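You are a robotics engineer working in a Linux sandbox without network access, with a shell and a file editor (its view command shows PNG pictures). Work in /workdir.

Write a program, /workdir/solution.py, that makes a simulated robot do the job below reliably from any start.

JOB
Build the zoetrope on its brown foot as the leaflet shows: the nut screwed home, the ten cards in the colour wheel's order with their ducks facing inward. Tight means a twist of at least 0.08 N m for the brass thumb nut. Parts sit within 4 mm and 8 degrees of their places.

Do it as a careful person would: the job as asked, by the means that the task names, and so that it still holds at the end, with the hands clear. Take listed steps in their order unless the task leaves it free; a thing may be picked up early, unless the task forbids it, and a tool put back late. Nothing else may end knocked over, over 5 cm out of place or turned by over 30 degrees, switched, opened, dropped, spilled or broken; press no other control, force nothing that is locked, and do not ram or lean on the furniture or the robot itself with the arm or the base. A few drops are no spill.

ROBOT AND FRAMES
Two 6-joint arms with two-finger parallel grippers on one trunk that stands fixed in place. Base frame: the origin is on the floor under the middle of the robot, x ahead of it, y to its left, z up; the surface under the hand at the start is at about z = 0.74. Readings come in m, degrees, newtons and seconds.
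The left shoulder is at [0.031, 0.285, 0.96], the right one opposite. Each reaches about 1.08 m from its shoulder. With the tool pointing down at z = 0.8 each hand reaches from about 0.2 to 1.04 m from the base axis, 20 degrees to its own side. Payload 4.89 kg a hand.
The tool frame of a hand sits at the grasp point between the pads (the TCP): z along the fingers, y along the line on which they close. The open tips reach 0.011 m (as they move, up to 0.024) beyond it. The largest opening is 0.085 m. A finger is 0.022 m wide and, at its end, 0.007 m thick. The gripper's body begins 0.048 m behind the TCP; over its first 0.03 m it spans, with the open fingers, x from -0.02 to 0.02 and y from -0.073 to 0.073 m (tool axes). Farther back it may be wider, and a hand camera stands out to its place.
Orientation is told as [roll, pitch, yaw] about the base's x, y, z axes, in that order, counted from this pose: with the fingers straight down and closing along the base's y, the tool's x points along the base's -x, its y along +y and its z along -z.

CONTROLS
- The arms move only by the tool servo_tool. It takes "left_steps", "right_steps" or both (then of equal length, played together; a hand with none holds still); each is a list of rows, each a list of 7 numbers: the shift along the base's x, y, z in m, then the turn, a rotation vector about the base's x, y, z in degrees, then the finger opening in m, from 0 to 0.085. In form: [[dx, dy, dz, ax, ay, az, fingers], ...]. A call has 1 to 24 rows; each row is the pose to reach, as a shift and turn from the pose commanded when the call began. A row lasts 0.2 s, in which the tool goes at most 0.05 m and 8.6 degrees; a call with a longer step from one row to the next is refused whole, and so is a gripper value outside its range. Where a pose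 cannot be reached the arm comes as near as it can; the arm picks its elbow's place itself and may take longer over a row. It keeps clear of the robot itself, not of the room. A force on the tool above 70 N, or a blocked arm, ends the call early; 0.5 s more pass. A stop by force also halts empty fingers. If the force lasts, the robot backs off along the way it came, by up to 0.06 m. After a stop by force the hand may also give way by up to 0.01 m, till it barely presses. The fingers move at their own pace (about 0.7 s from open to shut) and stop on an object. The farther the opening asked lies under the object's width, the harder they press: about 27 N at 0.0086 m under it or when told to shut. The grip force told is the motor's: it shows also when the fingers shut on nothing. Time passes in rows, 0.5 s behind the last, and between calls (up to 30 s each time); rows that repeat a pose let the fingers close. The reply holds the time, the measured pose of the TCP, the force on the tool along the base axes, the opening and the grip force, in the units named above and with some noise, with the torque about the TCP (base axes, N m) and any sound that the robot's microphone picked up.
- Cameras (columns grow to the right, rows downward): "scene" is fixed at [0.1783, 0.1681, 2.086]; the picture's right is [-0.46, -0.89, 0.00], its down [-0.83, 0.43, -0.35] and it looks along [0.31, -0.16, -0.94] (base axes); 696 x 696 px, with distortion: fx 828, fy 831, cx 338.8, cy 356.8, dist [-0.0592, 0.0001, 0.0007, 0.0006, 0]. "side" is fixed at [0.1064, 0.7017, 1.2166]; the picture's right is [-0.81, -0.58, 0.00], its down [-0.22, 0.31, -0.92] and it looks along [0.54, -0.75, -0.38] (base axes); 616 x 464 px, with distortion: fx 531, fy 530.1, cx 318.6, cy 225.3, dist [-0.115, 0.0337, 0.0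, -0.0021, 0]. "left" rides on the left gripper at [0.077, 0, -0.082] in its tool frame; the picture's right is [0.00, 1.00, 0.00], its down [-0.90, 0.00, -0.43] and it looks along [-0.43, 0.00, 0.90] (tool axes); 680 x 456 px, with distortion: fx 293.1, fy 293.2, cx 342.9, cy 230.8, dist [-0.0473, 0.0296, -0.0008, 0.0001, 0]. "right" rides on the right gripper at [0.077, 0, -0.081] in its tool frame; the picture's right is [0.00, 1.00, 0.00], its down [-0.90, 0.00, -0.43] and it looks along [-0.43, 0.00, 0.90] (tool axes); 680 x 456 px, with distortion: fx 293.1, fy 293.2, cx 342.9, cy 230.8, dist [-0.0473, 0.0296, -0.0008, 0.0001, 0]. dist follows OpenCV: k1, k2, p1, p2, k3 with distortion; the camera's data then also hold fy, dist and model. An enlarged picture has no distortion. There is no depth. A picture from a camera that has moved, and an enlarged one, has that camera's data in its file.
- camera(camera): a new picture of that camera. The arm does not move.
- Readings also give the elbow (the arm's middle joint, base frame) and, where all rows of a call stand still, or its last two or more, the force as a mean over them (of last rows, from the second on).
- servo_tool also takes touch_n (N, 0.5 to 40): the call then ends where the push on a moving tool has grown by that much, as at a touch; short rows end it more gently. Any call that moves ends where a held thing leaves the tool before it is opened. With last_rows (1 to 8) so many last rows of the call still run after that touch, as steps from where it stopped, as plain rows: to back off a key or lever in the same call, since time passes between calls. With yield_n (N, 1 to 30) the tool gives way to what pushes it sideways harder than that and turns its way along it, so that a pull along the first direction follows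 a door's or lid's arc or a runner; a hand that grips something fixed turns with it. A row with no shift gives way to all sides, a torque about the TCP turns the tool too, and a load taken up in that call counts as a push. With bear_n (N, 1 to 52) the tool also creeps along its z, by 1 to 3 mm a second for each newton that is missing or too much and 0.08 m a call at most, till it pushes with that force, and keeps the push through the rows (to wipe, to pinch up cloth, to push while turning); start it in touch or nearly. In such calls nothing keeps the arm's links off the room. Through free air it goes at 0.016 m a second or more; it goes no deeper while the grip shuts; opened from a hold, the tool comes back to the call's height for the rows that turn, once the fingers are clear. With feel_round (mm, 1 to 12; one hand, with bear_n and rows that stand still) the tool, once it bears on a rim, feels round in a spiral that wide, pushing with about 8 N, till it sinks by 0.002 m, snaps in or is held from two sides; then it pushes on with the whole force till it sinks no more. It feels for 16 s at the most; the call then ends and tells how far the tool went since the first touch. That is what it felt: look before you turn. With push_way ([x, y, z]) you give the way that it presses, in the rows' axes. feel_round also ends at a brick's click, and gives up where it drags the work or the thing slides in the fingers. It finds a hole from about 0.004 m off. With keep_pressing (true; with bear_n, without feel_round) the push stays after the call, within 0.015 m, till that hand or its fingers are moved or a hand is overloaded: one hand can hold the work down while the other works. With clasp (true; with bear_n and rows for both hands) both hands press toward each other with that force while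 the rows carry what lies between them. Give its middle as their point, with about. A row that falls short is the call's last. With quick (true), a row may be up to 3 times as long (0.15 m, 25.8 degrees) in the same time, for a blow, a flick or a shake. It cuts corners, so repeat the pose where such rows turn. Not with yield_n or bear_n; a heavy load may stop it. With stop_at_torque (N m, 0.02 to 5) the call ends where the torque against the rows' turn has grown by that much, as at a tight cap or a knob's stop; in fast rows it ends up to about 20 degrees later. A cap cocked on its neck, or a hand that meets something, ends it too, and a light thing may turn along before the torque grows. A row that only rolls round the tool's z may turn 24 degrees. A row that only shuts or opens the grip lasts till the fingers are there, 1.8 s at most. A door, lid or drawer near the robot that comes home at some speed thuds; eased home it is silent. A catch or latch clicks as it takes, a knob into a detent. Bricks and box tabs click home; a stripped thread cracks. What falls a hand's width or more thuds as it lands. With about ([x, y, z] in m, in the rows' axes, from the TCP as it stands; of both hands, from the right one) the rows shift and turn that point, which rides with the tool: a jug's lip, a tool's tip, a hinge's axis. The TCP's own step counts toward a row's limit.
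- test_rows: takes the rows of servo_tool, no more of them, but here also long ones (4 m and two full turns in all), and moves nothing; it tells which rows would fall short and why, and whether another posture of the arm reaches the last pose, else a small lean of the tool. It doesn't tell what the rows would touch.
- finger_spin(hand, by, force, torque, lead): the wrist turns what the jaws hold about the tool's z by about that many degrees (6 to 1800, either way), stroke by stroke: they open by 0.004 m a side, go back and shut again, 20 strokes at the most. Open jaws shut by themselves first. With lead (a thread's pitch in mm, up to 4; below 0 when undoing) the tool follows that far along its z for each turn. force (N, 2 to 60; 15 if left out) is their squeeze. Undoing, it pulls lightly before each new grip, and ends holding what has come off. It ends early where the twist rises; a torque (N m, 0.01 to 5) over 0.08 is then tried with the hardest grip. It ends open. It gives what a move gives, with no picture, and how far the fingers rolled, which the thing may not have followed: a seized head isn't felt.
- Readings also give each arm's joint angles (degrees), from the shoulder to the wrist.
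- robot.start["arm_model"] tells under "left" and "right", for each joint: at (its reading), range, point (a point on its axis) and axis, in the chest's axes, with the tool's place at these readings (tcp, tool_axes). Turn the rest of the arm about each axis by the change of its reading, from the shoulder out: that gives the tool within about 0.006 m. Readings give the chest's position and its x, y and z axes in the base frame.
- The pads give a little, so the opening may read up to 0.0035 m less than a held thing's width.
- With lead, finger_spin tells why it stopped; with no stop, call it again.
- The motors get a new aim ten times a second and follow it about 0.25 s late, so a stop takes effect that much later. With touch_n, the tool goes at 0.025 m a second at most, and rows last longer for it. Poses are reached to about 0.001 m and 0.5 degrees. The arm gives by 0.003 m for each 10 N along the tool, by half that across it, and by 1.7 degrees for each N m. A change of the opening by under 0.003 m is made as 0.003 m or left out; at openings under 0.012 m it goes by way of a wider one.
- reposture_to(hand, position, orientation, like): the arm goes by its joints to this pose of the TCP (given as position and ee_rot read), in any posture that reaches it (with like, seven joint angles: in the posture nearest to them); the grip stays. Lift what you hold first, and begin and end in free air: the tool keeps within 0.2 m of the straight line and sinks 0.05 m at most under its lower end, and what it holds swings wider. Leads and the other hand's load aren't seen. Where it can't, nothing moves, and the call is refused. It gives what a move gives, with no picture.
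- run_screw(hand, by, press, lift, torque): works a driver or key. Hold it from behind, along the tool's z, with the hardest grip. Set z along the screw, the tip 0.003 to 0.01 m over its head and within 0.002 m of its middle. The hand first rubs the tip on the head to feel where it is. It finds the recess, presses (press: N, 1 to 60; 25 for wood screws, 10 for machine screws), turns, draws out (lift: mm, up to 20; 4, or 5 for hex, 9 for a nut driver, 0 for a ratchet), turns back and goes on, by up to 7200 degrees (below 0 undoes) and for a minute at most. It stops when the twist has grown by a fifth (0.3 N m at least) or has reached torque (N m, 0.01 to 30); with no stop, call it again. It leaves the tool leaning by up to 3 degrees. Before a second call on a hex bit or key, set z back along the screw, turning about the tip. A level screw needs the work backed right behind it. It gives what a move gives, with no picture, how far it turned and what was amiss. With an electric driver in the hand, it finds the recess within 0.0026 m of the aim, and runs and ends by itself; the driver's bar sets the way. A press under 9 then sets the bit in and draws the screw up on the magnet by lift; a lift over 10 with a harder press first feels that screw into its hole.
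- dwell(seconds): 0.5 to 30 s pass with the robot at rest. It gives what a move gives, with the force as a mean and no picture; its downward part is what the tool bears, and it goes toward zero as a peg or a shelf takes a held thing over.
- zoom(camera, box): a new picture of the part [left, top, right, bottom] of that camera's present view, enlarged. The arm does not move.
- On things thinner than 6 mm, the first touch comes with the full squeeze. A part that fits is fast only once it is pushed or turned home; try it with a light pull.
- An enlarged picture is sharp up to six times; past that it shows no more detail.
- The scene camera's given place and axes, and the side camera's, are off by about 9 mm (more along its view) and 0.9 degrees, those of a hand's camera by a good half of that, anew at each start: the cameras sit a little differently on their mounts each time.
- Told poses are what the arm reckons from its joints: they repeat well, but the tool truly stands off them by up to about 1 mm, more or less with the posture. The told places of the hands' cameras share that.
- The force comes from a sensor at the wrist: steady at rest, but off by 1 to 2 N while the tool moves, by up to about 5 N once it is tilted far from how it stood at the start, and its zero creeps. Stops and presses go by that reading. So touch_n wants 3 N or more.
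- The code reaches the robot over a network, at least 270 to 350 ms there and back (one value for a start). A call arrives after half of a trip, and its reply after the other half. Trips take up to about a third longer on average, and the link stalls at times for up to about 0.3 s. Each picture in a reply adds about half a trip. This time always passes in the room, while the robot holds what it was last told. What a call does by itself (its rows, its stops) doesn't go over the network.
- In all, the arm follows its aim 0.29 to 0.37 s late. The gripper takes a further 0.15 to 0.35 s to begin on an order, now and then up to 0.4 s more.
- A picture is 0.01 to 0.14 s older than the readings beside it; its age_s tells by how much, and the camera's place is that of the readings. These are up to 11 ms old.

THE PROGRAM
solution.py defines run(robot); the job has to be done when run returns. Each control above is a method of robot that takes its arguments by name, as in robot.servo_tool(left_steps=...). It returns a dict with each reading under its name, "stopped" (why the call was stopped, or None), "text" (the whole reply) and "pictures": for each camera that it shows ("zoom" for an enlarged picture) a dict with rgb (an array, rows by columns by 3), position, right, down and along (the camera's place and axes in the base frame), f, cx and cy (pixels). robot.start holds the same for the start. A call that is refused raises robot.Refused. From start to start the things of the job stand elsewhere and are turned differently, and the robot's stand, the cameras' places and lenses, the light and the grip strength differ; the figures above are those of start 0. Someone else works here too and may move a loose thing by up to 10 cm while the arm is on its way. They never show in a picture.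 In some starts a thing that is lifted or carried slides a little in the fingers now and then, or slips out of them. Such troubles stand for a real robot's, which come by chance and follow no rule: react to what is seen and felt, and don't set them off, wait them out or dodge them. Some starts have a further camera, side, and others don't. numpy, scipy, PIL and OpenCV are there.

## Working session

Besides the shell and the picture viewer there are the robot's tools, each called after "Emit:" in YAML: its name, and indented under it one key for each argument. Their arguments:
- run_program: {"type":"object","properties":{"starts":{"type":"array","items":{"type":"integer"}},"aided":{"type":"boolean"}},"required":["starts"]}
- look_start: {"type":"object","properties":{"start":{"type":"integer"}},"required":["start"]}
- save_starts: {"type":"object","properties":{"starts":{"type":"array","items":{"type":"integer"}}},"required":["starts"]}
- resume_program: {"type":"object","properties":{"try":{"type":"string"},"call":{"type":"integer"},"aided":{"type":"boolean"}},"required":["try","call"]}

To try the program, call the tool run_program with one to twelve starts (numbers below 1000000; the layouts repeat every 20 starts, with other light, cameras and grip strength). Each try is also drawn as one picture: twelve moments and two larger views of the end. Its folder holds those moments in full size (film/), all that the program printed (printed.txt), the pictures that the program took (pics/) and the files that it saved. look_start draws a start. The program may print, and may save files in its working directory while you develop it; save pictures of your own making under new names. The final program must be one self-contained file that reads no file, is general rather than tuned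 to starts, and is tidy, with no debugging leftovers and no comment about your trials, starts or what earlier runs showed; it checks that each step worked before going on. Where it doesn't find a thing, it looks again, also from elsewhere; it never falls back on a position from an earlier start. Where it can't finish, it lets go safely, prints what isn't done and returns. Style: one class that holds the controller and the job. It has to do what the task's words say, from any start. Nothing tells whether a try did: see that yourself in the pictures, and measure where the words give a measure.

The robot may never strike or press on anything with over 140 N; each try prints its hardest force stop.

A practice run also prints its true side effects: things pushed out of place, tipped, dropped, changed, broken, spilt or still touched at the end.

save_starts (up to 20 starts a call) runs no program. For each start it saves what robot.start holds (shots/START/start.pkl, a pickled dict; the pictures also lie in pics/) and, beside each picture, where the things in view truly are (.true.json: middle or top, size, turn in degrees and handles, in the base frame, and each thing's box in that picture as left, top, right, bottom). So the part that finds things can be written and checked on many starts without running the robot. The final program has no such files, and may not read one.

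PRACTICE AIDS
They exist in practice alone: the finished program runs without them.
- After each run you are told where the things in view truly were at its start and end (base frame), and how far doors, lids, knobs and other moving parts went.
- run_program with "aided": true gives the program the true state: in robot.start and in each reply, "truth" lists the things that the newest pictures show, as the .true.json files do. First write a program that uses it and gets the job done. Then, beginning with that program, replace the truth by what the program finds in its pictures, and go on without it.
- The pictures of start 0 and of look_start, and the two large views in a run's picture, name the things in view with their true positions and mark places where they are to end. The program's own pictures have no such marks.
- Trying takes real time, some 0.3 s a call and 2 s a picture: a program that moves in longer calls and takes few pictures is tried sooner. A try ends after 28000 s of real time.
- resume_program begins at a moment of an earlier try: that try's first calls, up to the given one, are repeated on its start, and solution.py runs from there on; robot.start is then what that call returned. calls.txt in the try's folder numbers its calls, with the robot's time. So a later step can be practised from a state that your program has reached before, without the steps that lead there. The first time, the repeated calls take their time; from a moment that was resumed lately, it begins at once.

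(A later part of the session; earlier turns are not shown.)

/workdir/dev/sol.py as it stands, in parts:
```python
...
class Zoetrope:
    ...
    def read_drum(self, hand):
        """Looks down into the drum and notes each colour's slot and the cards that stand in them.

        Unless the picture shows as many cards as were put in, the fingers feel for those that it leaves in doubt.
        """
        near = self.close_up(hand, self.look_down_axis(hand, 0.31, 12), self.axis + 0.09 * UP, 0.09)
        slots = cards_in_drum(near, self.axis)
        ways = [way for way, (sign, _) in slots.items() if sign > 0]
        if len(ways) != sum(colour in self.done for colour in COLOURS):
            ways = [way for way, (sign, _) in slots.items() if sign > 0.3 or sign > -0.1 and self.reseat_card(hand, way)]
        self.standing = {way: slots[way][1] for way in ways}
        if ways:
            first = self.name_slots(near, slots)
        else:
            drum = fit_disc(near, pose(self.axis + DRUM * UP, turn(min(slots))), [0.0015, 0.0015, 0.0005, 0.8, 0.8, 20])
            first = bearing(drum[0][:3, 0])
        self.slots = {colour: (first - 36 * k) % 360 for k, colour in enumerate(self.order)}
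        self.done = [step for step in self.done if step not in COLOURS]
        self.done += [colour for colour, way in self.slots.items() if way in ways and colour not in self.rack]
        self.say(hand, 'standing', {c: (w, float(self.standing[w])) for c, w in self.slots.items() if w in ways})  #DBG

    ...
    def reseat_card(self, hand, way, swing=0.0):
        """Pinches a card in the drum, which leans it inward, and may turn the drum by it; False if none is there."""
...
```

```bash
cd /workdir/dev && python3 - <<'PY'
p='src/c_job.py'
s=open(p).read()
old="""            ways = [way for way, (sign, _) in slots.items() if sign > 0.3 or sign > -0.1 and self.reseat_card(hand, way)]
"""
new="""            ways = [way for way, (sign, _) in slots.items()
                    if sign > 0.3 or sign > -0.1 and self.reseat_card(hand, way)]
"""
assert old in s
s=s.replace(old,new)
open(p,'w').write(s)
PY
./final.sh; python3 /tmp/unused.py; awk 'length>120' final.py; cat harness.py; cp sol.py sol035.py; sed 's/sol034/sol035/' wrap034.py > wrap035.py; cat src/b_robot.py
```

```text
2063 lines
unused top {'run'}
unused methods {'__init__'}
undefined self attrs set()
unused locals finder {'_scale'}
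import pickle, time, os, glob, json, numpy as np, cv2
def read_log(path):
    out=[]
    with open(path,'rb') as f:
        while True:
            try: e=pickle.load(f)
            except EOFError: return out
            if isinstance(e,list): return e
            out.append(e)
class Rec:
    """records replies; optionally replays the first n of an earlier log, then goes live"""
    def __init__(s,robot=None,replay=None,n=None,out='log.pkl'):
        s.r=robot; s.f=open(out,'wb') if robot is not None else None; s.k=0; s.t0=time.time()
        s.old=read_log(replay) if replay else None
        s.n=n if n is not None else (len(s.old)-1 if s.old else 0)
        s.start=s.unpack(s.old[0][2]) if s.old else robot.start
        s.put(s.old[0] if s.old else ('start',{},s.pack(s.start))); s.truth={}; s.note(s.start)
        s.Refused=robot.Refused if robot is not None else type('Refused',(Exception,),{})
    def put(s,e):
        if s.f: pickle.dump(e,s.f); s.f.flush()
    def note(s,r):
        s.now=r.get('truth') or []
        for t in s.now: s.truth[t['name']]=t
        if s.f and s.k>s.n and any(w in r.get('text','') for w in('sound','heard','thud','crack','click')): print('SOUND',s.k,r['text'][-160:].replace('\n','|'))
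    def pack(s,r):
        r=dict(r); r['pictures']={k:{**P,'rgb':cv2.imencode('.png',np.ascontiguousarray(P['rgb']),[cv2.IMWRITE_PNG_COMPRESSION,1])[1]} for k,P in (r.get('pictures') or {}).items()}; return r
    @staticmethod
    def unpack(r):
        r=dict(r); r['pictures']={k:{**P,'rgb':cv2.imdecode(P['rgb'],1)} for k,P in r['pictures'].items()}; return r
    def __getattr__(s,name):
        if name.startswith('__'): raise AttributeError(name)
        def f(**k):
            s.k+=1
            if s.old and s.k<=s.n:
                e=s.old[s.k]
                if e[0]!=name: raise EOFError(f'replay diverged at {s.k}: {e[0]} recorded, {name} asked')
                s.put(e); r=s.unpack(e[2])
            elif s.r is None: raise EOFError('end of log')
            else:
                r=getattr(s.r,name)(**k); s.put((name,k,s.pack(r)))
            s.note(r); return r
        return f
    def save(s):
        s.f.close(); print('real %.0f calls %d'%(time.time()-s.t0,s.k))
class Dropper:
    """lets go of the held thing after so many further rows, as a slip would"""
    def __init__(s,robot): s.r=robot; s.start=robot.start; s.Refused=robot.Refused; s.left=None; s.w={}
    def __getattr__(s,name): return getattr(s.r,name)
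    def servo_tool(s,**k):
        h='left' if 'left_steps' in k else 'right'; rows=k[h+'_steps']
        if s.left is not None and s.hand==h and rows[0][6]<s.w[h]:
            if s.left<len(rows):
                n=s.left; s.left=None; rows=rows+[rows[-1]]*3; grip=rows[0][6]
                rows=rows[:n]+[r[:6]+[max(.013,s.w[h]+.008)] for r in rows[n:n+3]]
                s.r.servo_tool(**{h+'_steps':rows[:24]}); r=dict(s.r.servo_tool(**{h+'_steps':[[0]*6+[grip]]*5})); r['stopped']='INJECTED drop'; s.w[h]=r[h+'_grip_width']; return r
            s.left-=len(rows)
        r=s.r.servo_tool(**k); s.w[h]=r[h+'_grip_width']; return r


# ---------------------------------------------------------------- the gripper's shape

def tip_reach(opening):
    """How far the fingertips reach beyond the tool point."""
    return float(np.interp(opening, [0.025, 0.04, 0.055, 0.07, 0.085], [0.0245, 0.0233, 0.0208, 0.017, 0.0112]))


def top_grip(depth=CARD_PINCH, yaw=0.0):
    """The tool pose, in a card's frame, that pinches its upper end so deep."""
    return tool_pose([0, 0, CARD_HEIGHT - depth + tip_reach(0)], yaw)


def finger_boxes(opening):
    """Boxes round the fingers and their links: lower and upper corner in the tool's frame."""
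    tip, inner = tip_reach(opening), opening / 2
    one_side = [((-0.011, inner, tip - 0.040), (0.011, inner + 0.008, tip)),
                ((-0.011, inner, tip - 0.040), (0.011, inner + 0.015, tip - 0.008)),
                ((-0.018, inner, tip - 0.055), (0.018, inner + 0.024, tip - 0.032)),
                ((-0.020, 0.0, -0.080), (0.020, 0.5 * inner + 0.052, tip - 0.052))]
    return [np.sort(np.array(box) * [1, side, 1], 0) for box in one_side for side in (-1, 1)]


def box_corners(box):
    return np.array([[x, y, z] for x in box[:, 0] for y in box[:, 1] for z in box[:, 2]])


def other_hand(hand):
    return HANDS[1 - HANDS.index(hand)]


def thickness_of(name):
    """How thick a part is where it is gripped; a card may also be taken by its width or its length."""
    flat = {"band": BAND_OUTER - BAND_INNER, "card": CARD_THICKNESS, "width": CARD_WIDTH, "length": CARD_HEIGHT}
    return flat.get(name) or 2 * PARTS[name].radius


def opening_for(name):
    special = {"disc": 0.044, "band": 0.024, "card": 0.018, "width": 0.046, "length": 0.08}
    return special.get(name) or thickness_of(name) + 0.012


def squeeze_for(name):
    """The opening to ask for in a grip; edge to edge, a card is squeezed only lightly."""
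    return thickness_of(name) - 0.0035 if name in ("width", "length") else 0.0


def grips(name, place):
    """The tool poses in which a part can be taken and mounted, each with a cost."""
    if name == "band":
        wall = [(BAND_OUTER + BAND_INNER) / 2, 0, BAND_HEIGHT - BAND_PINCH]
        tips = [(pose(wall, turn(pitch=outward)) @ tool_pose((0, 0, 0), yaw, 0, lean), 0.05 * outward + 0.1 * abs(lean))
                for outward in (0, 12) for lean in (0, -15, 15) for yaw in (-90, 90)]
    else:
        leans = np.array((0, -15, 15, -30, 30) if name == "disc" else (0, -8, -16, -24))
        corners = 0.011 * np.sin(np.radians(leans))
        tips = [(tool_pose([-1.2 * corner, 0, max(PARTS[name].pinch, abs(corner) + 0.0005)], pitch=lean),
                 0.04 * abs(lean) + 0.3 * (lean != 0)) for lean, corner in zip(leans, corners)]
    options = [(place @ pose(rotation=turn(yaw)) @ tip @ pose([0, 0, -tip_reach(0)]), cost) for tip, cost in tips
               for yaw in range(0, 360, 10 if name == "band" else 15)]
    return [(tool, cost) for tool, cost in options if tilt_of(tool) > STEEPEST]


def askew(name, place):
    """By how many degrees a thing is tilted from lying flat, the right way up where it has one."""
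    up = place[2, 1] if name in CARD_HOLDS else place[2, 2]
    over = 0.97 if name in CARD_HOLDS else -1.0 if name in ("disc", "nut") else 1.0
    return np.degrees(np.arccos(np.clip(max(up, -over * up), -1, 1)))


def slanted_grips(name, place):
    """The tool poses that take a ring however it lies; those that hold it well and can set it upright cost least."""
    middle, lowest = apply(place, np.mean(PARTS[name].wall) * UP), apply(place, shape_of(name))[:, 2].min()
    tools = [tool_pose(middle, yaw, 0, lean)
             for lean in (0, -15, 15, -30, 30, -40, 46, 58) for yaw in range(0, 360, 10)]
    options = []
    for tool in (tool for tool in tools if abs(tool[:3, 1] @ place[:3, 2]) < 0.1):
        hanging = askew(name, pose(rotation=DOWN) @ inverse(tool) @ place)
        cost = 0.02 * (180 - tilt_of(tool)) + 0.1 * max(0, hanging - 50)
        for aside, depth in product((0, -0.0085, 0.0085), (0.008, 0.004, 0.002)):
            tips = tool @ pose([aside, 0, depth])
            if tips[2, 3] - 0.011 * abs(tool[2, 0]) > lowest + 0.0005:
                options.append((tips @ pose([0, 0, -tip_reach(0)]), cost + 80 * abs(aside) + 0.002 / depth))
    return options


def edge_grips(name, middle, angles, shares):
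    """The tool poses that take a card by its width or length, each with a cost.

    At an angle of 90 degrees the tool stands square on the card; shares tell where along the edges it grips.
    The fingertips go past the card; where what it lies on is in their way, the tool leans so that their corners bite.
    """
    frame = middle if name == "width" else middle @ pose(rotation=turn(pitch=90))
    half, tip = (CARD_WIDTH + CARD_HEIGHT - thickness_of(name)) / 2, tip_reach(opening_for(name))
    edge = apply(frame, spread(half, 0.001)[:, None] * UP)
    tips = np.vstack([box_corners(box) for box in finger_boxes(opening_for(name))[:2]])
    options = []
    for angle, share, yaw in product(angles, shares, (90, -90)):
        tool = frame @ pose(share * half * UP, turn(roll=angle)) @ tool_pose([0, 0, tip - 0.008], yaw)
        if tilt_of(tool) < STEEPEST:
            continue
        corners = apply(tool, tips)
        gap = min(0, (corners[:, 2] - terrain(corners, True)).min() / -tool[2, 2])
        local = apply(inverse(tool @ pose(gap * UP)), edge)
        depths = np.where(np.abs(local[:, 0]) < 0.011, tip - local[:, 2], -1)
        deep = (depths > 0.004).sum() > 4
        if deep or abs(wrap(angle, 90)) > 12 and depths.max() > -0.0005 and 3 < depths.argmax() < len(edge) - 4:
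            options.append((tool @ pose(min(0, gap + 0.0012) * UP), 0.02 * (180 - tilt_of(tool)) + 0.5 * (not deep)))
    return options


def face_grips(middle, spins, yaws, shares, slants):
    """The tool poses that pinch a card's faces over an edge, each with a cost; at no spin that edge is the top."""
    options = []
    for spin, yaw, share, slant, depth in product(spins, yaws, shares, slants, (CARD_PINCH, 0.02, 0.015, 0.011)):
        along, up = (CARD_HEIGHT, CARD_WIDTH) if spin % 180 else (CARD_WIDTH, CARD_HEIGHT)
        spot = [share * (along / 2 - 0.011), 0, up / 2 - depth]
        tips = pose(rotation=turn(pitch=spin)) @ pose(spot, turn(pitch=slant))
        options.append((middle @ tips @ tool_pose(tip_reach(0) * UP, yaw), 0.01 / depth + 0.02 * abs(slant)))
    return options


def between_pads(name, held):
    """A round part's pose in the tool's frame once the pads have squared it and, unless it is the band, centred it."""
    axis, tips = held[:3, 2] * [1, 0, 1] / np.hypot(held[0, 2], held[2, 2]), tip_reach(0) * UP
    origin = tips + Rotation.from_rotvec(np.cross(held[:3, 2], axis)).apply(held[:3, 3] - tips)
    return pose(origin * [1, name == "band", 1], np.c_[np.cross([0, 1.0, 0], axis), [0, 1, 0], axis])


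def under_drum(points):
    """Whether any of these points, counted from the foot of the spindle, has the drum over it."""
    return bool(((np.linalg.norm(points[:, :2], axis=1) < DISC_RADIUS + 0.003) & (points[:, 2] < DRUM)).any())


def slot_pose(drum, way):
    """The pose for a card in the slot nearest to this bearing: duck inward, leaning in a little."""
    step = 36 * round((way - bearing(drum[:3, 0])) / 36)
    return drum @ pose(rotation=turn(step)) @ SLOT @ pose(rotation=turn(roll=SEATED_LEAN)) @ inverse(PIVOT)


class Zoetrope:
    """The controller of both arms and the job."""

    def __init__(self, robot):
        self.robot = robot
        self.state = robot.start
        self.grid = grid_outline()
        self.opening = {hand: WIDE for hand in HANDS}
        self.told_mount = {hand: inverse(self.told_tool(hand)) @ make_view(robot.start["pictures"][hand]).told
                           for hand in HANDS}
        self.mount = dict(self.told_mount)
        self.gains = {hand: np.ones(3, np.float32) for hand in HANDS}
        self.board = {}
        self.held = {hand: None for hand in HANDS}
        self.load = {}
        self.survey = []
        self.axis = FOOT_PLACE.copy()
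        self.likely = {}
        self.loose = {}
        self.order = []
        self.rack = {}
        self.slots = {}
        self.standing = {}
        self.last_seen = {}
        self.last_place = np.zeros(3)
        self.failed = []
        self.done = []

    # ------------------------------------------------------------ moving

    def told_tool(self, hand):
        roll, pitch, yaw = self.state[hand + "_ee_rot"]
        return tool_pose(self.state[hand + "_position"], yaw, roll, pitch)

    def tool(self, hand):
        return inverse(self.board[hand]) @ self.told_tool(hand)

    def play(self, hand, path, **options):
        """Runs the tool through poses of the board's frame; returns why it stopped early, if it did."""
        origin = self.told_tool(hand)
        path = [self.board[hand] @ place for place in path]
        for first in range(0, len(path), 24):
            rows = [[*(place[:3, 3] - origin[:3, 3]),
                     *Rotation.from_matrix(place[:3, :3] @ origin[:3, :3].T).as_rotvec(degrees=True),
                     self.opening[hand]] for place in path[first:first + 24]]
            carriers = [carrier for carrier in HANDS if self.loaded(carrier)]
            self.state = self.robot.servo_tool(**{hand + "_steps": np.array(rows).tolist()}, **options)
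            if carriers:
                self.last_place = self.carried(carriers[0])[:3, 3]
            if self.state["stopped"]:
                self.say(hand, 'STOP ' + self.state["stopped"][:110])  #DBG
                return self.state["stopped"]
            origin = path[first:first + 24][-1]
        return None

    def move(self, hand, *goals, step=0.04, settle=1, **options):
        """Goes to each goal in a straight line, turning the wrist the way that keeps within its range."""
        path, here = [], self.tool(hand)
        for goal in goals:
            start, end = (np.r_[place[:3, 3], tool_angles(place)] for place in (here, goal))
            way = end - start
            degrees = np.hypot(abs(way[3]) + abs(way[4]), way[5])
            count = int(np.ceil(max(1, np.linalg.norm(way[:3]) / step, degrees / 7.5)))
            path += [tool_pose(row[:3], *row[3:]) for row in np.linspace(start, end, count + 1)[1:]]
            here = goal
        return self.play(hand, path + path[-1:] * settle, **options)

    def set_fingers(self, hand, opening):
        self.opening[hand] = opening
        self.held[hand] = None
        self.state = self.robot.servo_tool(**{hand + "_steps": [[0, 0, 0, 0, 0, 0, opening]] * 2})

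    def width(self, hand):
        return self.state[hand + "_grip_width"]

    def holds(self, hand, name):
        """Whether the fingers press on something as thick as this."""
        least = thickness_of(name) - 0.001 if squeeze_for(name) else max(thickness_of(name) - 0.0045, 0.0012)
        return least < self.width(hand) < thickness_of(name) + 0.003 and self.state[hand + "_finger_force"] > 2.5

    def loaded(self, hand):
        """Whether a hand still holds what it took."""
        return self.held[hand] is not None and self.holds(hand, self.load[hand])

    def carried(self, hand):
        """The pose of the thing in a hand."""
        return self.tool(hand) @ self.held[hand]

    def rise(self, hand, height):
        """The present tool pose, raised to at least this height."""
        here = self.tool(hand)
        return shifted(here, UP * max(0, height - here[2, 3]))

    def posture(self, hand, tool):
        """How much farther from its shoulder the arm could put this tool pose, and how its wrist is twisted there."""
        told = self.board[hand] @ tool
        wrist = told[:3, 3] - 0.242 * told[:3, 2] - [0.06, 0.42 * SIDE[hand], 0.96]
        offset = np.degrees(np.arcsin(0.134 / max(np.hypot(*wrist[:2]), 0.2)))
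        across = heading(bearing(wrist) + SIDE[hand] * offset + 90)
        link = np.cross(told[:3, 2], across)
        link /= np.linalg.norm(link)
        yaw = tool_angles(tool)[0]
        return (0.817 - np.linalg.norm(wrist + 0.134 * SIDE[hand] * across - 0.1 * link),
                yaw - wrap(yaw - bearing(-link @ told[:3, :3])))

    def spare_reach(self, hand, tool):
        return self.posture(hand, tool)[0]

    def twist(self, hand, tool):
        return abs(self.posture(hand, tool)[1])

    def within_reach(self, hand, tool):
        """The same pose, drawn toward the shoulder as far as it needs."""
        shoulder = apply(inverse(self.board[hand]), [0.06, 0.42 * SIDE[hand], 0])
        inward = (shoulder - tool[:3, 3]) * [1, 1, 0]
        while self.spare_reach(hand, tool) < 0.015:
            tool = shifted(tool, 0.005 * inward / np.linalg.norm(inward))
        return tool

    def park(self, hand):
        self.move(hand, self.within_reach(hand, self.rise(hand, 0.18)),
                  tool_pose([-0.1, 0.3 * SIDE[hand], 0.23]), settle=0)

    def travel(self, hand, goal, height=0.16, apart=0.26, **options):
        """Goes up to a clear height, over to the goal and down to it, with the other arm out of the way."""
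        if np.linalg.norm((self.tool(other_hand(hand)) - goal)[:2, 3]) < apart:
            self.make_room(other_hand(hand), goal)
        over = shifted(goal, UP * max(0, height - goal[2, 3]))
        return self.move(hand, self.within_reach(hand, self.rise(hand, height)),
                         self.within_reach(hand, over), goal, **options)

    def make_room(self, hand, place):
        y = SIDE[hand] * max(0.3, SIDE[hand] * place[1, 3] + 0.3)
        self.move(hand, self.within_reach(hand, self.rise(hand, 0.18)), tool_pose([-0.1, y, 0.23]), settle=0)

    def viewpoint(self, hand, camera, yaw=0.0, roll=0.0, pitch=0.0):
        """The tool pose that puts the hand's camera at this place."""
        tool = tool_pose((0, 0, 0), yaw, roll, pitch)
        return shifted(tool, camera - apply(tool, self.mount[hand][:3, 3]))

    # ------------------------------------------------------------ looking

    def snap(self, hand, part=None):
        """A balanced picture from a hand's camera, or a part of its view, with its pose in the board's frame."""
        view = make_view(self.robot.zoom(camera=hand, box=part or [0, 0, 680, 456])["pictures"]["zoom"])
        view.tool = inverse(self.board[hand]) @ view.told @ inverse(self.told_mount[hand])
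        view.pose = view.tool @ self.mount[hand]
        view.hidden = np.zeros(view.rgb.shape[:2], np.float32)
        for box in finger_boxes(self.state[hand + "_grip_width"]):
            corners = np.clip(project(view, apply(view.tool, box_corners(box))), -9999, 9999)
            cv2.fillConvexPoly(view.hidden, cv2.convexHull(corners.astype(np.int32)), 1.0)
        gains = None if part else balance(view)
        if gains is not None:
            self.gains[hand] = gains.astype(np.float32)
        view.rgb *= self.gains[hand]
        return view

    def register(self, hand, view, reaches=(0.004, 0.002, 0.001)):
        """Corrects a view's pose, and with it the board's place for this arm, by the mat's grid."""
        slack = reaches[0] * np.array([1, 1, 1, 100, 100, 100])
        change, agree, _ = fit_outline([view], self.grid, np.eye(4), slack, reaches, find_lines)
        if agree < 100:
            return False
        view.pose, view.tool = inverse(change) @ view.pose, inverse(change) @ view.tool
        self.board[hand] = self.board[hand] @ change
        return True

    def look(self, hand):
        view = self.snap(hand)
        self.register(hand, view)
        return view

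    def close_up(self, hand, view, point, half):
        """An enlarged picture of what lies within half of a point of the view just taken."""
        size = np.clip(half * view.f / ((point - view.pose[:3, 3]) @ view.pose[:3, 2]) / 228, 1 / 6, 1)
        size = size * np.array([340, 228])
        middle = np.clip(project(view, point), size, [680, 456] - size)
        return self.snap(hand, np.r_[middle - size, middle + size].astype(int).tolist())

    # ------------------------------------------------------------ board and cameras

    def rough_board(self, views):
        """The pose of the mat-sized rectangle that holds the most blue."""
        step, best = 0.005, (-np.inf, None)
        flat = plane_points(np.zeros(3), (0.65, 0.85), step)
        for yaw in range(-44, 45, 2):
            frame = pose([0.7, 0, 0.74 + BOARD_THICKNESS], turn(yaw))
            points = apply(frame, flat)
            blue = sum(np.nan_to_num((blueness(sample(view.rgb, project(view, points))) > 0.1) * 1.0)
                       for view in views)
            score = cv2.blur(blue, tuple(int(2 * half / step) | 1 for half in MAT[::-1]))
            if score.max() > best[0]:
                best = score.max(), frame @ pose(flat.reshape(-1, 3)[score.argmax()])
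        return best[1]

    def lock_on_grid(self, hand, view):
        """Finds the grid from a rough guess, and the right cell of it by the mat's rim."""
        fits = [fit_outline([view], self.grid, pose([x, y, 0]), [0.02, 0.02, 0.01, 1, 1, 3],
                            (0.02, 0.012, 0.006, 0.002), find_lines)
                for x in (0, -0.017, 0.017) for y in (0, -0.017, 0.017)]
        change, agree, _ = max(fits, key=lambda fit: fit[1])
        if agree < 150:
            return False
        flat = plane_points(np.zeros(3), MAT + 0.1, 0.005)
        pixels = project(view, apply(change, flat))
        blue = (blueness(sample(view.rgb, pixels, 0.0)) > 0.1) - 0.1
        blue *= in_sight(view, pixels)
        cells = [CELL * (i, j) for i in (0, -1, 1) for j in (0, -1, 1, -2, 2)]
        cell = max(cells, key=lambda shift: blue[(np.abs(flat[..., :2] - shift) < MAT).all(-1)].sum())
        change = change @ pose([*cell, 0])
        view.pose, view.tool = inverse(change) @ view.pose, inverse(change) @ view.tool
        self.board[hand] = self.board[hand] @ change
        return self.register(hand, view)

    def calibrate(self, hand):
        """Finds the board, and how the camera truly sits on the hand, from views with the wrist turned."""
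        side = SIDE[hand]
        for x, y in ((-0.02, 0.2), (-0.08, 0.15), (0.02, 0.25)):
            self.move(hand, self.within_reach(hand, tool_pose([x, y * side, 0.27])))
            views = [self.snap(hand)]
            if self.lock_on_grid(hand, views[0]):
                break
        else:
            raise RuntimeError("the mat's grid was not found")
        self.survey.append(views[0])
        views = []
        middle = self.within_reach(hand, tool_pose([-0.03, 0.09 * side, 0.2]))[:3, 3]
        for angles in ((0, 0, 0), (0, 22, 0), (0, -22, 0), (100 * side, 0, 0), (-100 * side, 0, 0)):
            self.move(hand, tool_pose(middle, *angles), settle=2)
            view = self.snap(hand)
            if self.register(hand, view, (0.018, 0.01, 0.004, 0.002, 0.001)):
                views.append(view)
                if len(views) > 2:
                    self.solve_mount(hand, views)
        if len(views) < 4:
            raise RuntimeError(f"the {hand} camera could not be calibrated")
        self.survey += views

    def solve_mount(self, hand, views):
        tools = [view.told @ inverse(self.told_mount[hand]) for view in views]
        board = self.board[hand]

        def misses(change):
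            mount, frame = self.told_mount[hand] @ motion(change[:6]), board @ motion(change[6:])
            errors = [six_of(inverse(frame @ view.pose) @ tool @ mount) for tool, view in zip(tools, views)]
            return np.r_[(np.array(errors) / np.repeat([0.0003, 0.001], 3)).ravel(), change[:6] / 0.01]

        fit = least_squares(misses, np.zeros(12), x_scale=0.001, loss="soft_l1")
        self.mount[hand] = self.told_mount[hand] @ motion(fit.x[:6])
        self.board[hand] = board @ motion(fit.x[6:])

    def set_up(self):
        pictures = self.robot.start["pictures"]
        board = self.rough_board([make_view(pictures[name]) for name in ("left", "right", "scene")])
        self.board = {hand: board for hand in HANDS}
        self.park("right")
        for hand in HANDS:
            self.calibrate(hand)
            self.park(hand)

    def say(self, hand, *text):  #DBG
        t = self.tool(hand); l = self.state  #DBG
        print('[%d %.0fs]' % (getattr(self.robot, 'k', 0), l['time_s']), hand[0], *text, '| tcp', (t[:3, 3] * 1000).round(1), tool_angles(t).round(1), 'F', l[hand + '_wrist_force'], 'w', l[hand + '_grip_width'])  #DBG
```

```bash
cd /workdir/dev && cp wrap035.py /workdir/solution.py
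```

```text
(no output)
```

Emit:
run_program:
  starts: [4155,4126,4162,4177,4188,4190]
  aided: true

```text
start 4155: the program ran to its end; ended at 1597 s after 728 calls; force stops 0; side effects: none; picture: runs/035_start4155/film.png
truly, at the start (base frame, m): bearing bead middle [0.815, -0.215, 0.763], turned -109.0 degrees; drum disc middle [0.61, 0.18, 0.776], turned -90.0 degrees; picture card middle [0.73, -0.19, 0.796], turned -90.0 degrees; picture card middle [0.58, -0.31, 0.796], turned -90.0 degrees; picture card middle [0.73, -0.31, 0.796], turned -90.0 degrees; picture card middle [0.58, -0.19, 0.796], turned -90.0 degrees; picture card middle [0.655, -0.28, 0.796], turned -90.0 degrees; picture card middle [0.655, -0.16, 0.796], turned -90.0 degrees; picture card middle [0.73, -0.25, 0.796], turned -90.0 degrees; picture card middle [0.58, -0.25, 0.796], turned -90.0 degrees; picture card middle [0.655, -0.22, 0.796], turned -90.0 degrees; picture card middle [0.655, -0.34, 0.796], turned -90.0 degrees; drum band middle [0.853, 0.311, 0.767], turned 107.0 degrees; thick washer middle [0.665, -0.099, 0.76], turned 5.0 degrees; brass thumb nut middle [0.8, 0.173, 0.763], turned 49.0 degrees; zoetrope foot middle [0.62, -0.015, 0.807], turned -90.0 degrees
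truly, at the end (base frame, m): bearing bead middle [0.621, -0.014, 0.789], turned -45.0 degrees; drum disc middle [0.621, -0.014, 0.816], turned -144.0 degrees; picture card middle [0.582, -0.067, 0.836], turned 144.0 degrees; picture card middle [0.558, -0.034, 0.836], turned 108.0 degrees; picture card middle [0.558, 0.007, 0.836], turned 72.0 degrees; picture card middle [0.582, 0.039, 0.836], turned 36.0 degrees; picture card middle [0.621, 0.052, 0.836], turned 0.0 degrees; picture card middle [0.66, 0.039, 0.836], turned -36.0 degrees; picture card middle [0.684, 0.006, 0.836], turned -72.0 degrees; picture card middle [0.684, -0.035, 0.836], turned -108.0 degrees; picture card middle [0.66, -0.068, 0.836], turned -144.0 degrees; picture card middle [0.621, -0.078, 0.836], turned 180.0 degrees; drum band middle [0.621, -0.015, 0.823], turned 38.0 degrees; thick washer middle [0.621, -0.015, 0.84], turned -135.0 degrees; brass thumb nut middle [0.621, -0.015, 0.852], turned 44.0 degrees; orange t-shirt middle [0.694, 0.557, 0.778], its own corners (two of the hem, then the upper outer ends) [[0.65, 0.572, 0.745], [0.705, 0.575, 0.745], [0.793, 0.576, 0.745], [0.649, 0.505, 0.745]], the middle of its top edge [0.724, 0.555, 0.801], 19% lying open
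ok ['white']

start 4126: the program ran to its end; ended at 1941 s after 935 calls; force stops 0; side effects: none; picture: runs/035_start4126/film.png
truly, at the start (base frame, m): bearing bead middle [0.721, -0.15, 0.763], turned 157.0 degrees; drum disc middle [0.577, 0.109, 0.776], turned 85.0 degrees; picture card middle [0.78, -0.24, 0.796], turned -90.0 degrees; picture card middle [0.63, -0.36, 0.796], turned -90.0 degrees; picture card middle [0.78, -0.36, 0.796], turned -90.0 degrees; picture card middle [0.63, -0.24, 0.796], turned -90.0 degrees; picture card middle [0.705, -0.33, 0.796], turned -90.0 degrees; picture card middle [0.705, -0.21, 0.796], turned -90.0 degrees; picture card middle [0.78, -0.3, 0.796], turned -90.0 degrees; picture card middle [0.63, -0.3, 0.796], turned -90.0 degrees; picture card middle [0.705, -0.27, 0.796], turned -90.0 degrees; picture card middle [0.705, -0.39, 0.796], turned -90.0 degrees; drum band middle [0.81, 0.235, 0.768], turned -90.0 degrees; thick washer middle [0.83, -0.177, 0.76], turned -102.0 degrees; brass thumb nut middle [0.843, 0.07, 0.763], turned -139.0 degrees; zoetrope foot middle [0.67, -0.065, 0.807], turned -90.0 degrees
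truly, at the end (base frame, m): bearing bead middle [0.67, -0.066, 0.789], turned -148.0 degrees; drum disc middle [0.669, -0.066, 0.816], turned 36.0 degrees; picture card middle [0.63, -0.119, 0.836], turned 144.0 degrees; picture card middle [0.608, -0.086, 0.836], turned 108.0 degrees; picture card middle [0.607, -0.046, 0.836], turned 72.0 degrees; picture card middle [0.631, -0.012, 0.836], turned 36.0 degrees; picture card middle [0.67, 0.0, 0.836], turned -1.0 degrees; picture card middle [0.708, -0.013, 0.836], turned -36.0 degrees; picture card middle [0.732, -0.046, 0.836], turned -72.0 degrees; picture card middle [0.732, -0.087, 0.836], turned -108.0 degrees; picture card middle [0.708, -0.12, 0.836], turned -144.0 degrees; picture card middle [0.669, -0.132, 0.836], turned 180.0 degrees; drum band middle [0.669, -0.067, 0.823], turned -114.0 degrees; thick washer middle [0.669, -0.066, 0.84], turned -126.0 degrees; brass thumb nut middle [0.669, -0.066, 0.852], turned -148.0 degrees; orange t-shirt middle [0.744, 0.507, 0.778], its own corners (two of the hem, then the upper outer ends) [[0.7, 0.522, 0.745], [0.755, 0.525, 0.745], [0.843, 0.526, 0.745], [0.699, 0.455, 0.745]], the middle of its top edge [0.774, 0.505, 0.801], 19% lying open
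ok ['white']

start 4162: the program ran to its end; ended at 1786 s after 836 calls; force stops 0; side effects: none; picture: runs/035_start4162/film.png
truly, at the start (base frame, m): bearing bead middle [0.659, 0.122, 0.763], turned 154.0 degrees; drum disc middle [0.61, 0.23, 0.776], turned -90.0 degrees; picture card middle [0.73, -0.14, 0.796], turned -90.0 degrees; picture card middle [0.58, -0.26, 0.796], turned -90.0 degrees; picture card middle [0.73, -0.26, 0.796], turned -90.0 degrees; picture card middle [0.58, -0.14, 0.796], turned -90.0 degrees; picture card middle [0.655, -0.23, 0.796], turned -90.0 degrees; picture card middle [0.655, -0.11, 0.796], turned -90.0 degrees; picture card middle [0.73, -0.2, 0.796], turned -90.0 degrees; picture card middle [0.58, -0.2, 0.796], turned -90.0 degrees; picture card middle [0.655, -0.17, 0.796], turned -90.0 degrees; picture card middle [0.655, -0.29, 0.796], turned -90.0 degrees; drum band middle [0.83, 0.372, 0.766], turned -90.0 degrees; thick washer middle [0.821, 0.045, 0.76], turned -31.0 degrees; brass thumb nut middle [0.824, -0.095, 0.763], turned 81.0 degrees; zoetrope foot middle [0.62, 0.035, 0.807], turned -90.0 degrees
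truly, at the end (base frame, m): bearing bead middle [0.621, 0.035, 0.789], turned 6.0 degrees; drum disc middle [0.62, 0.035, 0.816], turned -144.0 degrees; picture card middle [0.582, -0.019, 0.836], turned 144.0 degrees; picture card middle [0.558, 0.014, 0.836], turned 108.0 degrees; picture card middle [0.557, 0.055, 0.836], turned 72.0 degrees; picture card middle [0.581, 0.088, 0.836], turned 36.0 degrees; picture card middle [0.62, 0.101, 0.836], turned 0.0 degrees; picture card middle [0.659, 0.089, 0.836], turned -35.0 degrees; picture card middle [0.683, 0.056, 0.836], turned -72.0 degrees; picture card middle [0.683, 0.015, 0.836], turned -108.0 degrees; picture card middle [0.66, -0.018, 0.836], turned -144.0 degrees; picture card middle [0.621, -0.032, 0.836], turned -180.0 degrees; drum band middle [0.62, 0.034, 0.823], turned -166.0 degrees; thick washer middle [0.62, 0.035, 0.84], turned -76.0 degrees; brass thumb nut middle [0.62, 0.035, 0.852], turned 101.0 degrees; orange t-shirt middle [0.694, 0.607, 0.778], its own corners (two of the hem, then the upper outer ends) [[0.65, 0.622, 0.745], [0.705, 0.625, 0.745], [0.793, 0.626, 0.745], [0.649, 0.555, 0.745]], the middle of its top edge [0.724, 0.605, 0.801], 19% lying open
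ok ['white']

start 4177: the program ran to its end; ended at 1503 s after 704 calls; force stops 1, the hardest at 70 N; side effects: none; picture: runs/035_start4177/film.png
truly, at the start (base frame, m): bearing bead middle [0.755, -0.01, 0.763], turned -90.0 degrees; drum disc middle [0.66, 0.18, 0.776], turned -90.0 degrees; picture card middle [0.78, -0.19, 0.796], turned -90.0 degrees; picture card middle [0.63, -0.31, 0.796], turned -90.0 degrees; picture card middle [0.78, -0.31, 0.796], turned -90.0 degrees; picture card middle [0.63, -0.19, 0.796], turned -90.0 degrees; picture card middle [0.705, -0.28, 0.796], turned -90.0 degrees; picture card middle [0.705, -0.16, 0.796], turned -90.0 degrees; picture card middle [0.78, -0.25, 0.796], turned -90.0 degrees; picture card middle [0.63, -0.25, 0.796], turned -90.0 degrees; picture card middle [0.705, -0.22, 0.796], turned -90.0 degrees; picture card middle [0.705, -0.34, 0.796], turned -90.0 degrees; drum band middle [0.81, 0.285, 0.768], turned -90.0 degrees; thick washer middle [0.862, -0.102, 0.76], turned 136.0 degrees; brass thumb nut middle [0.882, -0.161, 0.763], turned -160.0 degrees; zoetrope foot middle [0.67, -0.015, 0.807], turned -90.0 degrees
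truly, at the end (base frame, m): bearing bead middle [0.671, -0.015, 0.789], turned 32.0 degrees; drum disc middle [0.67, -0.015, 0.816], turned -145.0 degrees; picture card middle [0.631, -0.068, 0.836], turned 144.0 degrees; picture card middle [0.607, -0.035, 0.836], turned 107.0 degrees; picture card middle [0.608, 0.006, 0.836], turned 71.0 degrees; picture card middle [0.632, 0.039, 0.836], turned 35.0 degrees; picture card middle [0.671, 0.051, 0.836], turned -1.0 degrees; picture card middle [0.71, 0.038, 0.836], turned -37.0 degrees; picture card middle [0.733, 0.005, 0.836], turned -72.0 degrees; picture card middle [0.733, -0.036, 0.836], turned -109.0 degrees; picture card middle [0.709, -0.069, 0.836], turned -144.0 degrees; picture card middle [0.67, -0.081, 0.836], turned 179.0 degrees; drum band middle [0.67, -0.015, 0.823], turned -109.0 degrees; thick washer middle [0.67, -0.015, 0.84], turned 87.0 degrees; brass thumb nut middle [0.671, -0.015, 0.852], turned -151.0 degrees; orange t-shirt middle [0.744, 0.557, 0.778], its own corners (two of the hem, then the upper outer ends) [[0.7, 0.572, 0.745], [0.755, 0.575, 0.745], [0.843, 0.576, 0.745], [0.699, 0.506, 0.745]], the middle of its top edge [0.773, 0.555, 0.801], 19% lying open
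ok ['white']

start 4188: the program ran to its end; ended at 1658 s after 792 calls; force stops 0; side effects: none; picture: runs/035_start4188/film.png
truly, at the start (base frame, m): bearing bead middle [0.698, 0.154, 0.763], turned -46.0 degrees; drum disc middle [0.504, 0.213, 0.774], turned 118.0 degrees; picture card middle [0.73, -0.14, 0.796], turned -90.0 degrees; picture card middle [0.58, -0.26, 0.796], turned -90.0 degrees; picture card middle [0.73, -0.26, 0.796], turned -90.0 degrees; picture card middle [0.58, -0.14, 0.796], turned -90.0 degrees; picture card middle [0.655, -0.23, 0.796], turned -90.0 degrees; picture card middle [0.655, -0.11, 0.796], turned -90.0 degrees; picture card middle [0.73, -0.2, 0.796], turned -90.0 degrees; picture card middle [0.58, -0.2, 0.796], turned -90.0 degrees; picture card middle [0.655, -0.17, 0.796], turned -90.0 degrees; picture card middle [0.655, -0.29, 0.796], turned -90.0 degrees; drum band middle [0.76, 0.335, 0.768], turned -90.0 degrees; thick washer middle [0.817, -0.033, 0.76], turned 36.0 degrees; brass thumb nut middle [0.71, 0.226, 0.763], turned 162.0 degrees; zoetrope foot middle [0.62, 0.035, 0.807], turned -90.0 degrees
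truly, at the end (base frame, m): bearing bead middle [0.621, 0.036, 0.789], turned 77.0 degrees; drum disc middle [0.62, 0.035, 0.816], turned 72.0 degrees; picture card middle [0.582, -0.018, 0.836], turned 144.0 degrees; picture card middle [0.558, 0.015, 0.836], turned 108.0 degrees; picture card middle [0.557, 0.056, 0.836], turned 72.0 degrees; picture card middle [0.581, 0.089, 0.836], turned 36.0 degrees; picture card middle [0.62, 0.099, 0.836], turned 0.0 degrees; picture card middle [0.659, 0.089, 0.836], turned -36.0 degrees; picture card middle [0.683, 0.056, 0.836], turned -72.0 degrees; picture card middle [0.681, 0.016, 0.836], turned -108.0 degrees; picture card middle [0.658, -0.016, 0.836], turned -144.0 degrees; picture card middle [0.62, -0.031, 0.836], turned 180.0 degrees; drum band middle [0.621, 0.035, 0.823], turned -114.0 degrees; thick washer middle [0.621, 0.035, 0.84], turned 24.0 degrees; brass thumb nut middle [0.621, 0.036, 0.852], turned 113.0 degrees; orange t-shirt middle [0.694, 0.607, 0.778], its own corners (two of the hem, then the upper outer ends) [[0.65, 0.622, 0.745], [0.705, 0.625, 0.745], [0.793, 0.626, 0.745], [0.649, 0.556, 0.745]], the middle of its top edge [0.723, 0.605, 0.801], 19% lying open
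ok ['white']

start 4190: the program ran to its end; ended at 1753 s after 835 calls; force stops 0; side effects: none; picture: runs/035_start4190/film.png
truly, at the start (base frame, m): bearing bead middle [0.925, 0.077, 0.763], turned 65.0 degrees; drum disc middle [0.654, 0.111, 0.776], turned 156.0 degrees; picture card middle [0.83, -0.24, 0.796], turned -90.0 degrees; picture card middle [0.68, -0.36, 0.796], turned -90.0 degrees; picture card middle [0.83, -0.36, 0.796], turned -90.0 degrees; picture card middle [0.68, -0.24, 0.796], turned -90.0 degrees; picture card middle [0.755, -0.33, 0.796], turned -90.0 degrees; picture card middle [0.755, -0.21, 0.796], turned -90.0 degrees; picture card middle [0.83, -0.3, 0.796], turned -90.0 degrees; picture card middle [0.68, -0.3, 0.796], turned -90.0 degrees; picture card middle [0.755, -0.27, 0.796], turned -90.0 degrees; picture card middle [0.755, -0.39, 0.796], turned -90.0 degrees; drum band middle [0.9, 0.256, 0.768], turned -13.0 degrees; thick washer middle [0.935, -0.242, 0.76], turned -62.0 degrees; brass thumb nut middle [0.934, 0.012, 0.763], turned -85.0 degrees; zoetrope foot middle [0.72, -0.065, 0.807], turned -90.0 degrees
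truly, at the end (base frame, m): bearing bead middle [0.721, -0.065, 0.789], turned -102.0 degrees; drum disc middle [0.72, -0.064, 0.816], turned 108.0 degrees; picture card middle [0.681, -0.118, 0.836], turned 144.0 degrees; picture card middle [0.657, -0.085, 0.836], turned 108.0 degrees; picture card middle [0.657, -0.044, 0.836], turned 72.0 degrees; picture card middle [0.681, -0.011, 0.836], turned 36.0 degrees; picture card middle [0.72, 0.002, 0.836], turned 0.0 degrees; picture card middle [0.759, -0.011, 0.836], turned -36.0 degrees; picture card middle [0.783, -0.044, 0.836], turned -72.0 degrees; picture card middle [0.783, -0.085, 0.836], turned -108.0 degrees; picture card middle [0.759, -0.118, 0.836], turned -144.0 degrees; picture card middle [0.72, -0.129, 0.836], turned 180.0 degrees; drum band middle [0.72, -0.065, 0.823], turned -84.0 degrees; thick washer middle [0.72, -0.065, 0.84], turned -89.0 degrees; brass thumb nut middle [0.72, -0.065, 0.852], turned -89.0 degrees; orange t-shirt middle [0.794, 0.507, 0.778], its own corners (two of the hem, then the upper outer ends) [[0.75, 0.522, 0.745], [0.805, 0.525, 0.745], [0.893, 0.526, 0.745], [0.749, 0.456, 0.745]], the middle of its top edge [0.823, 0.505, 0.801], 19% lying open
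ok ['white']
```

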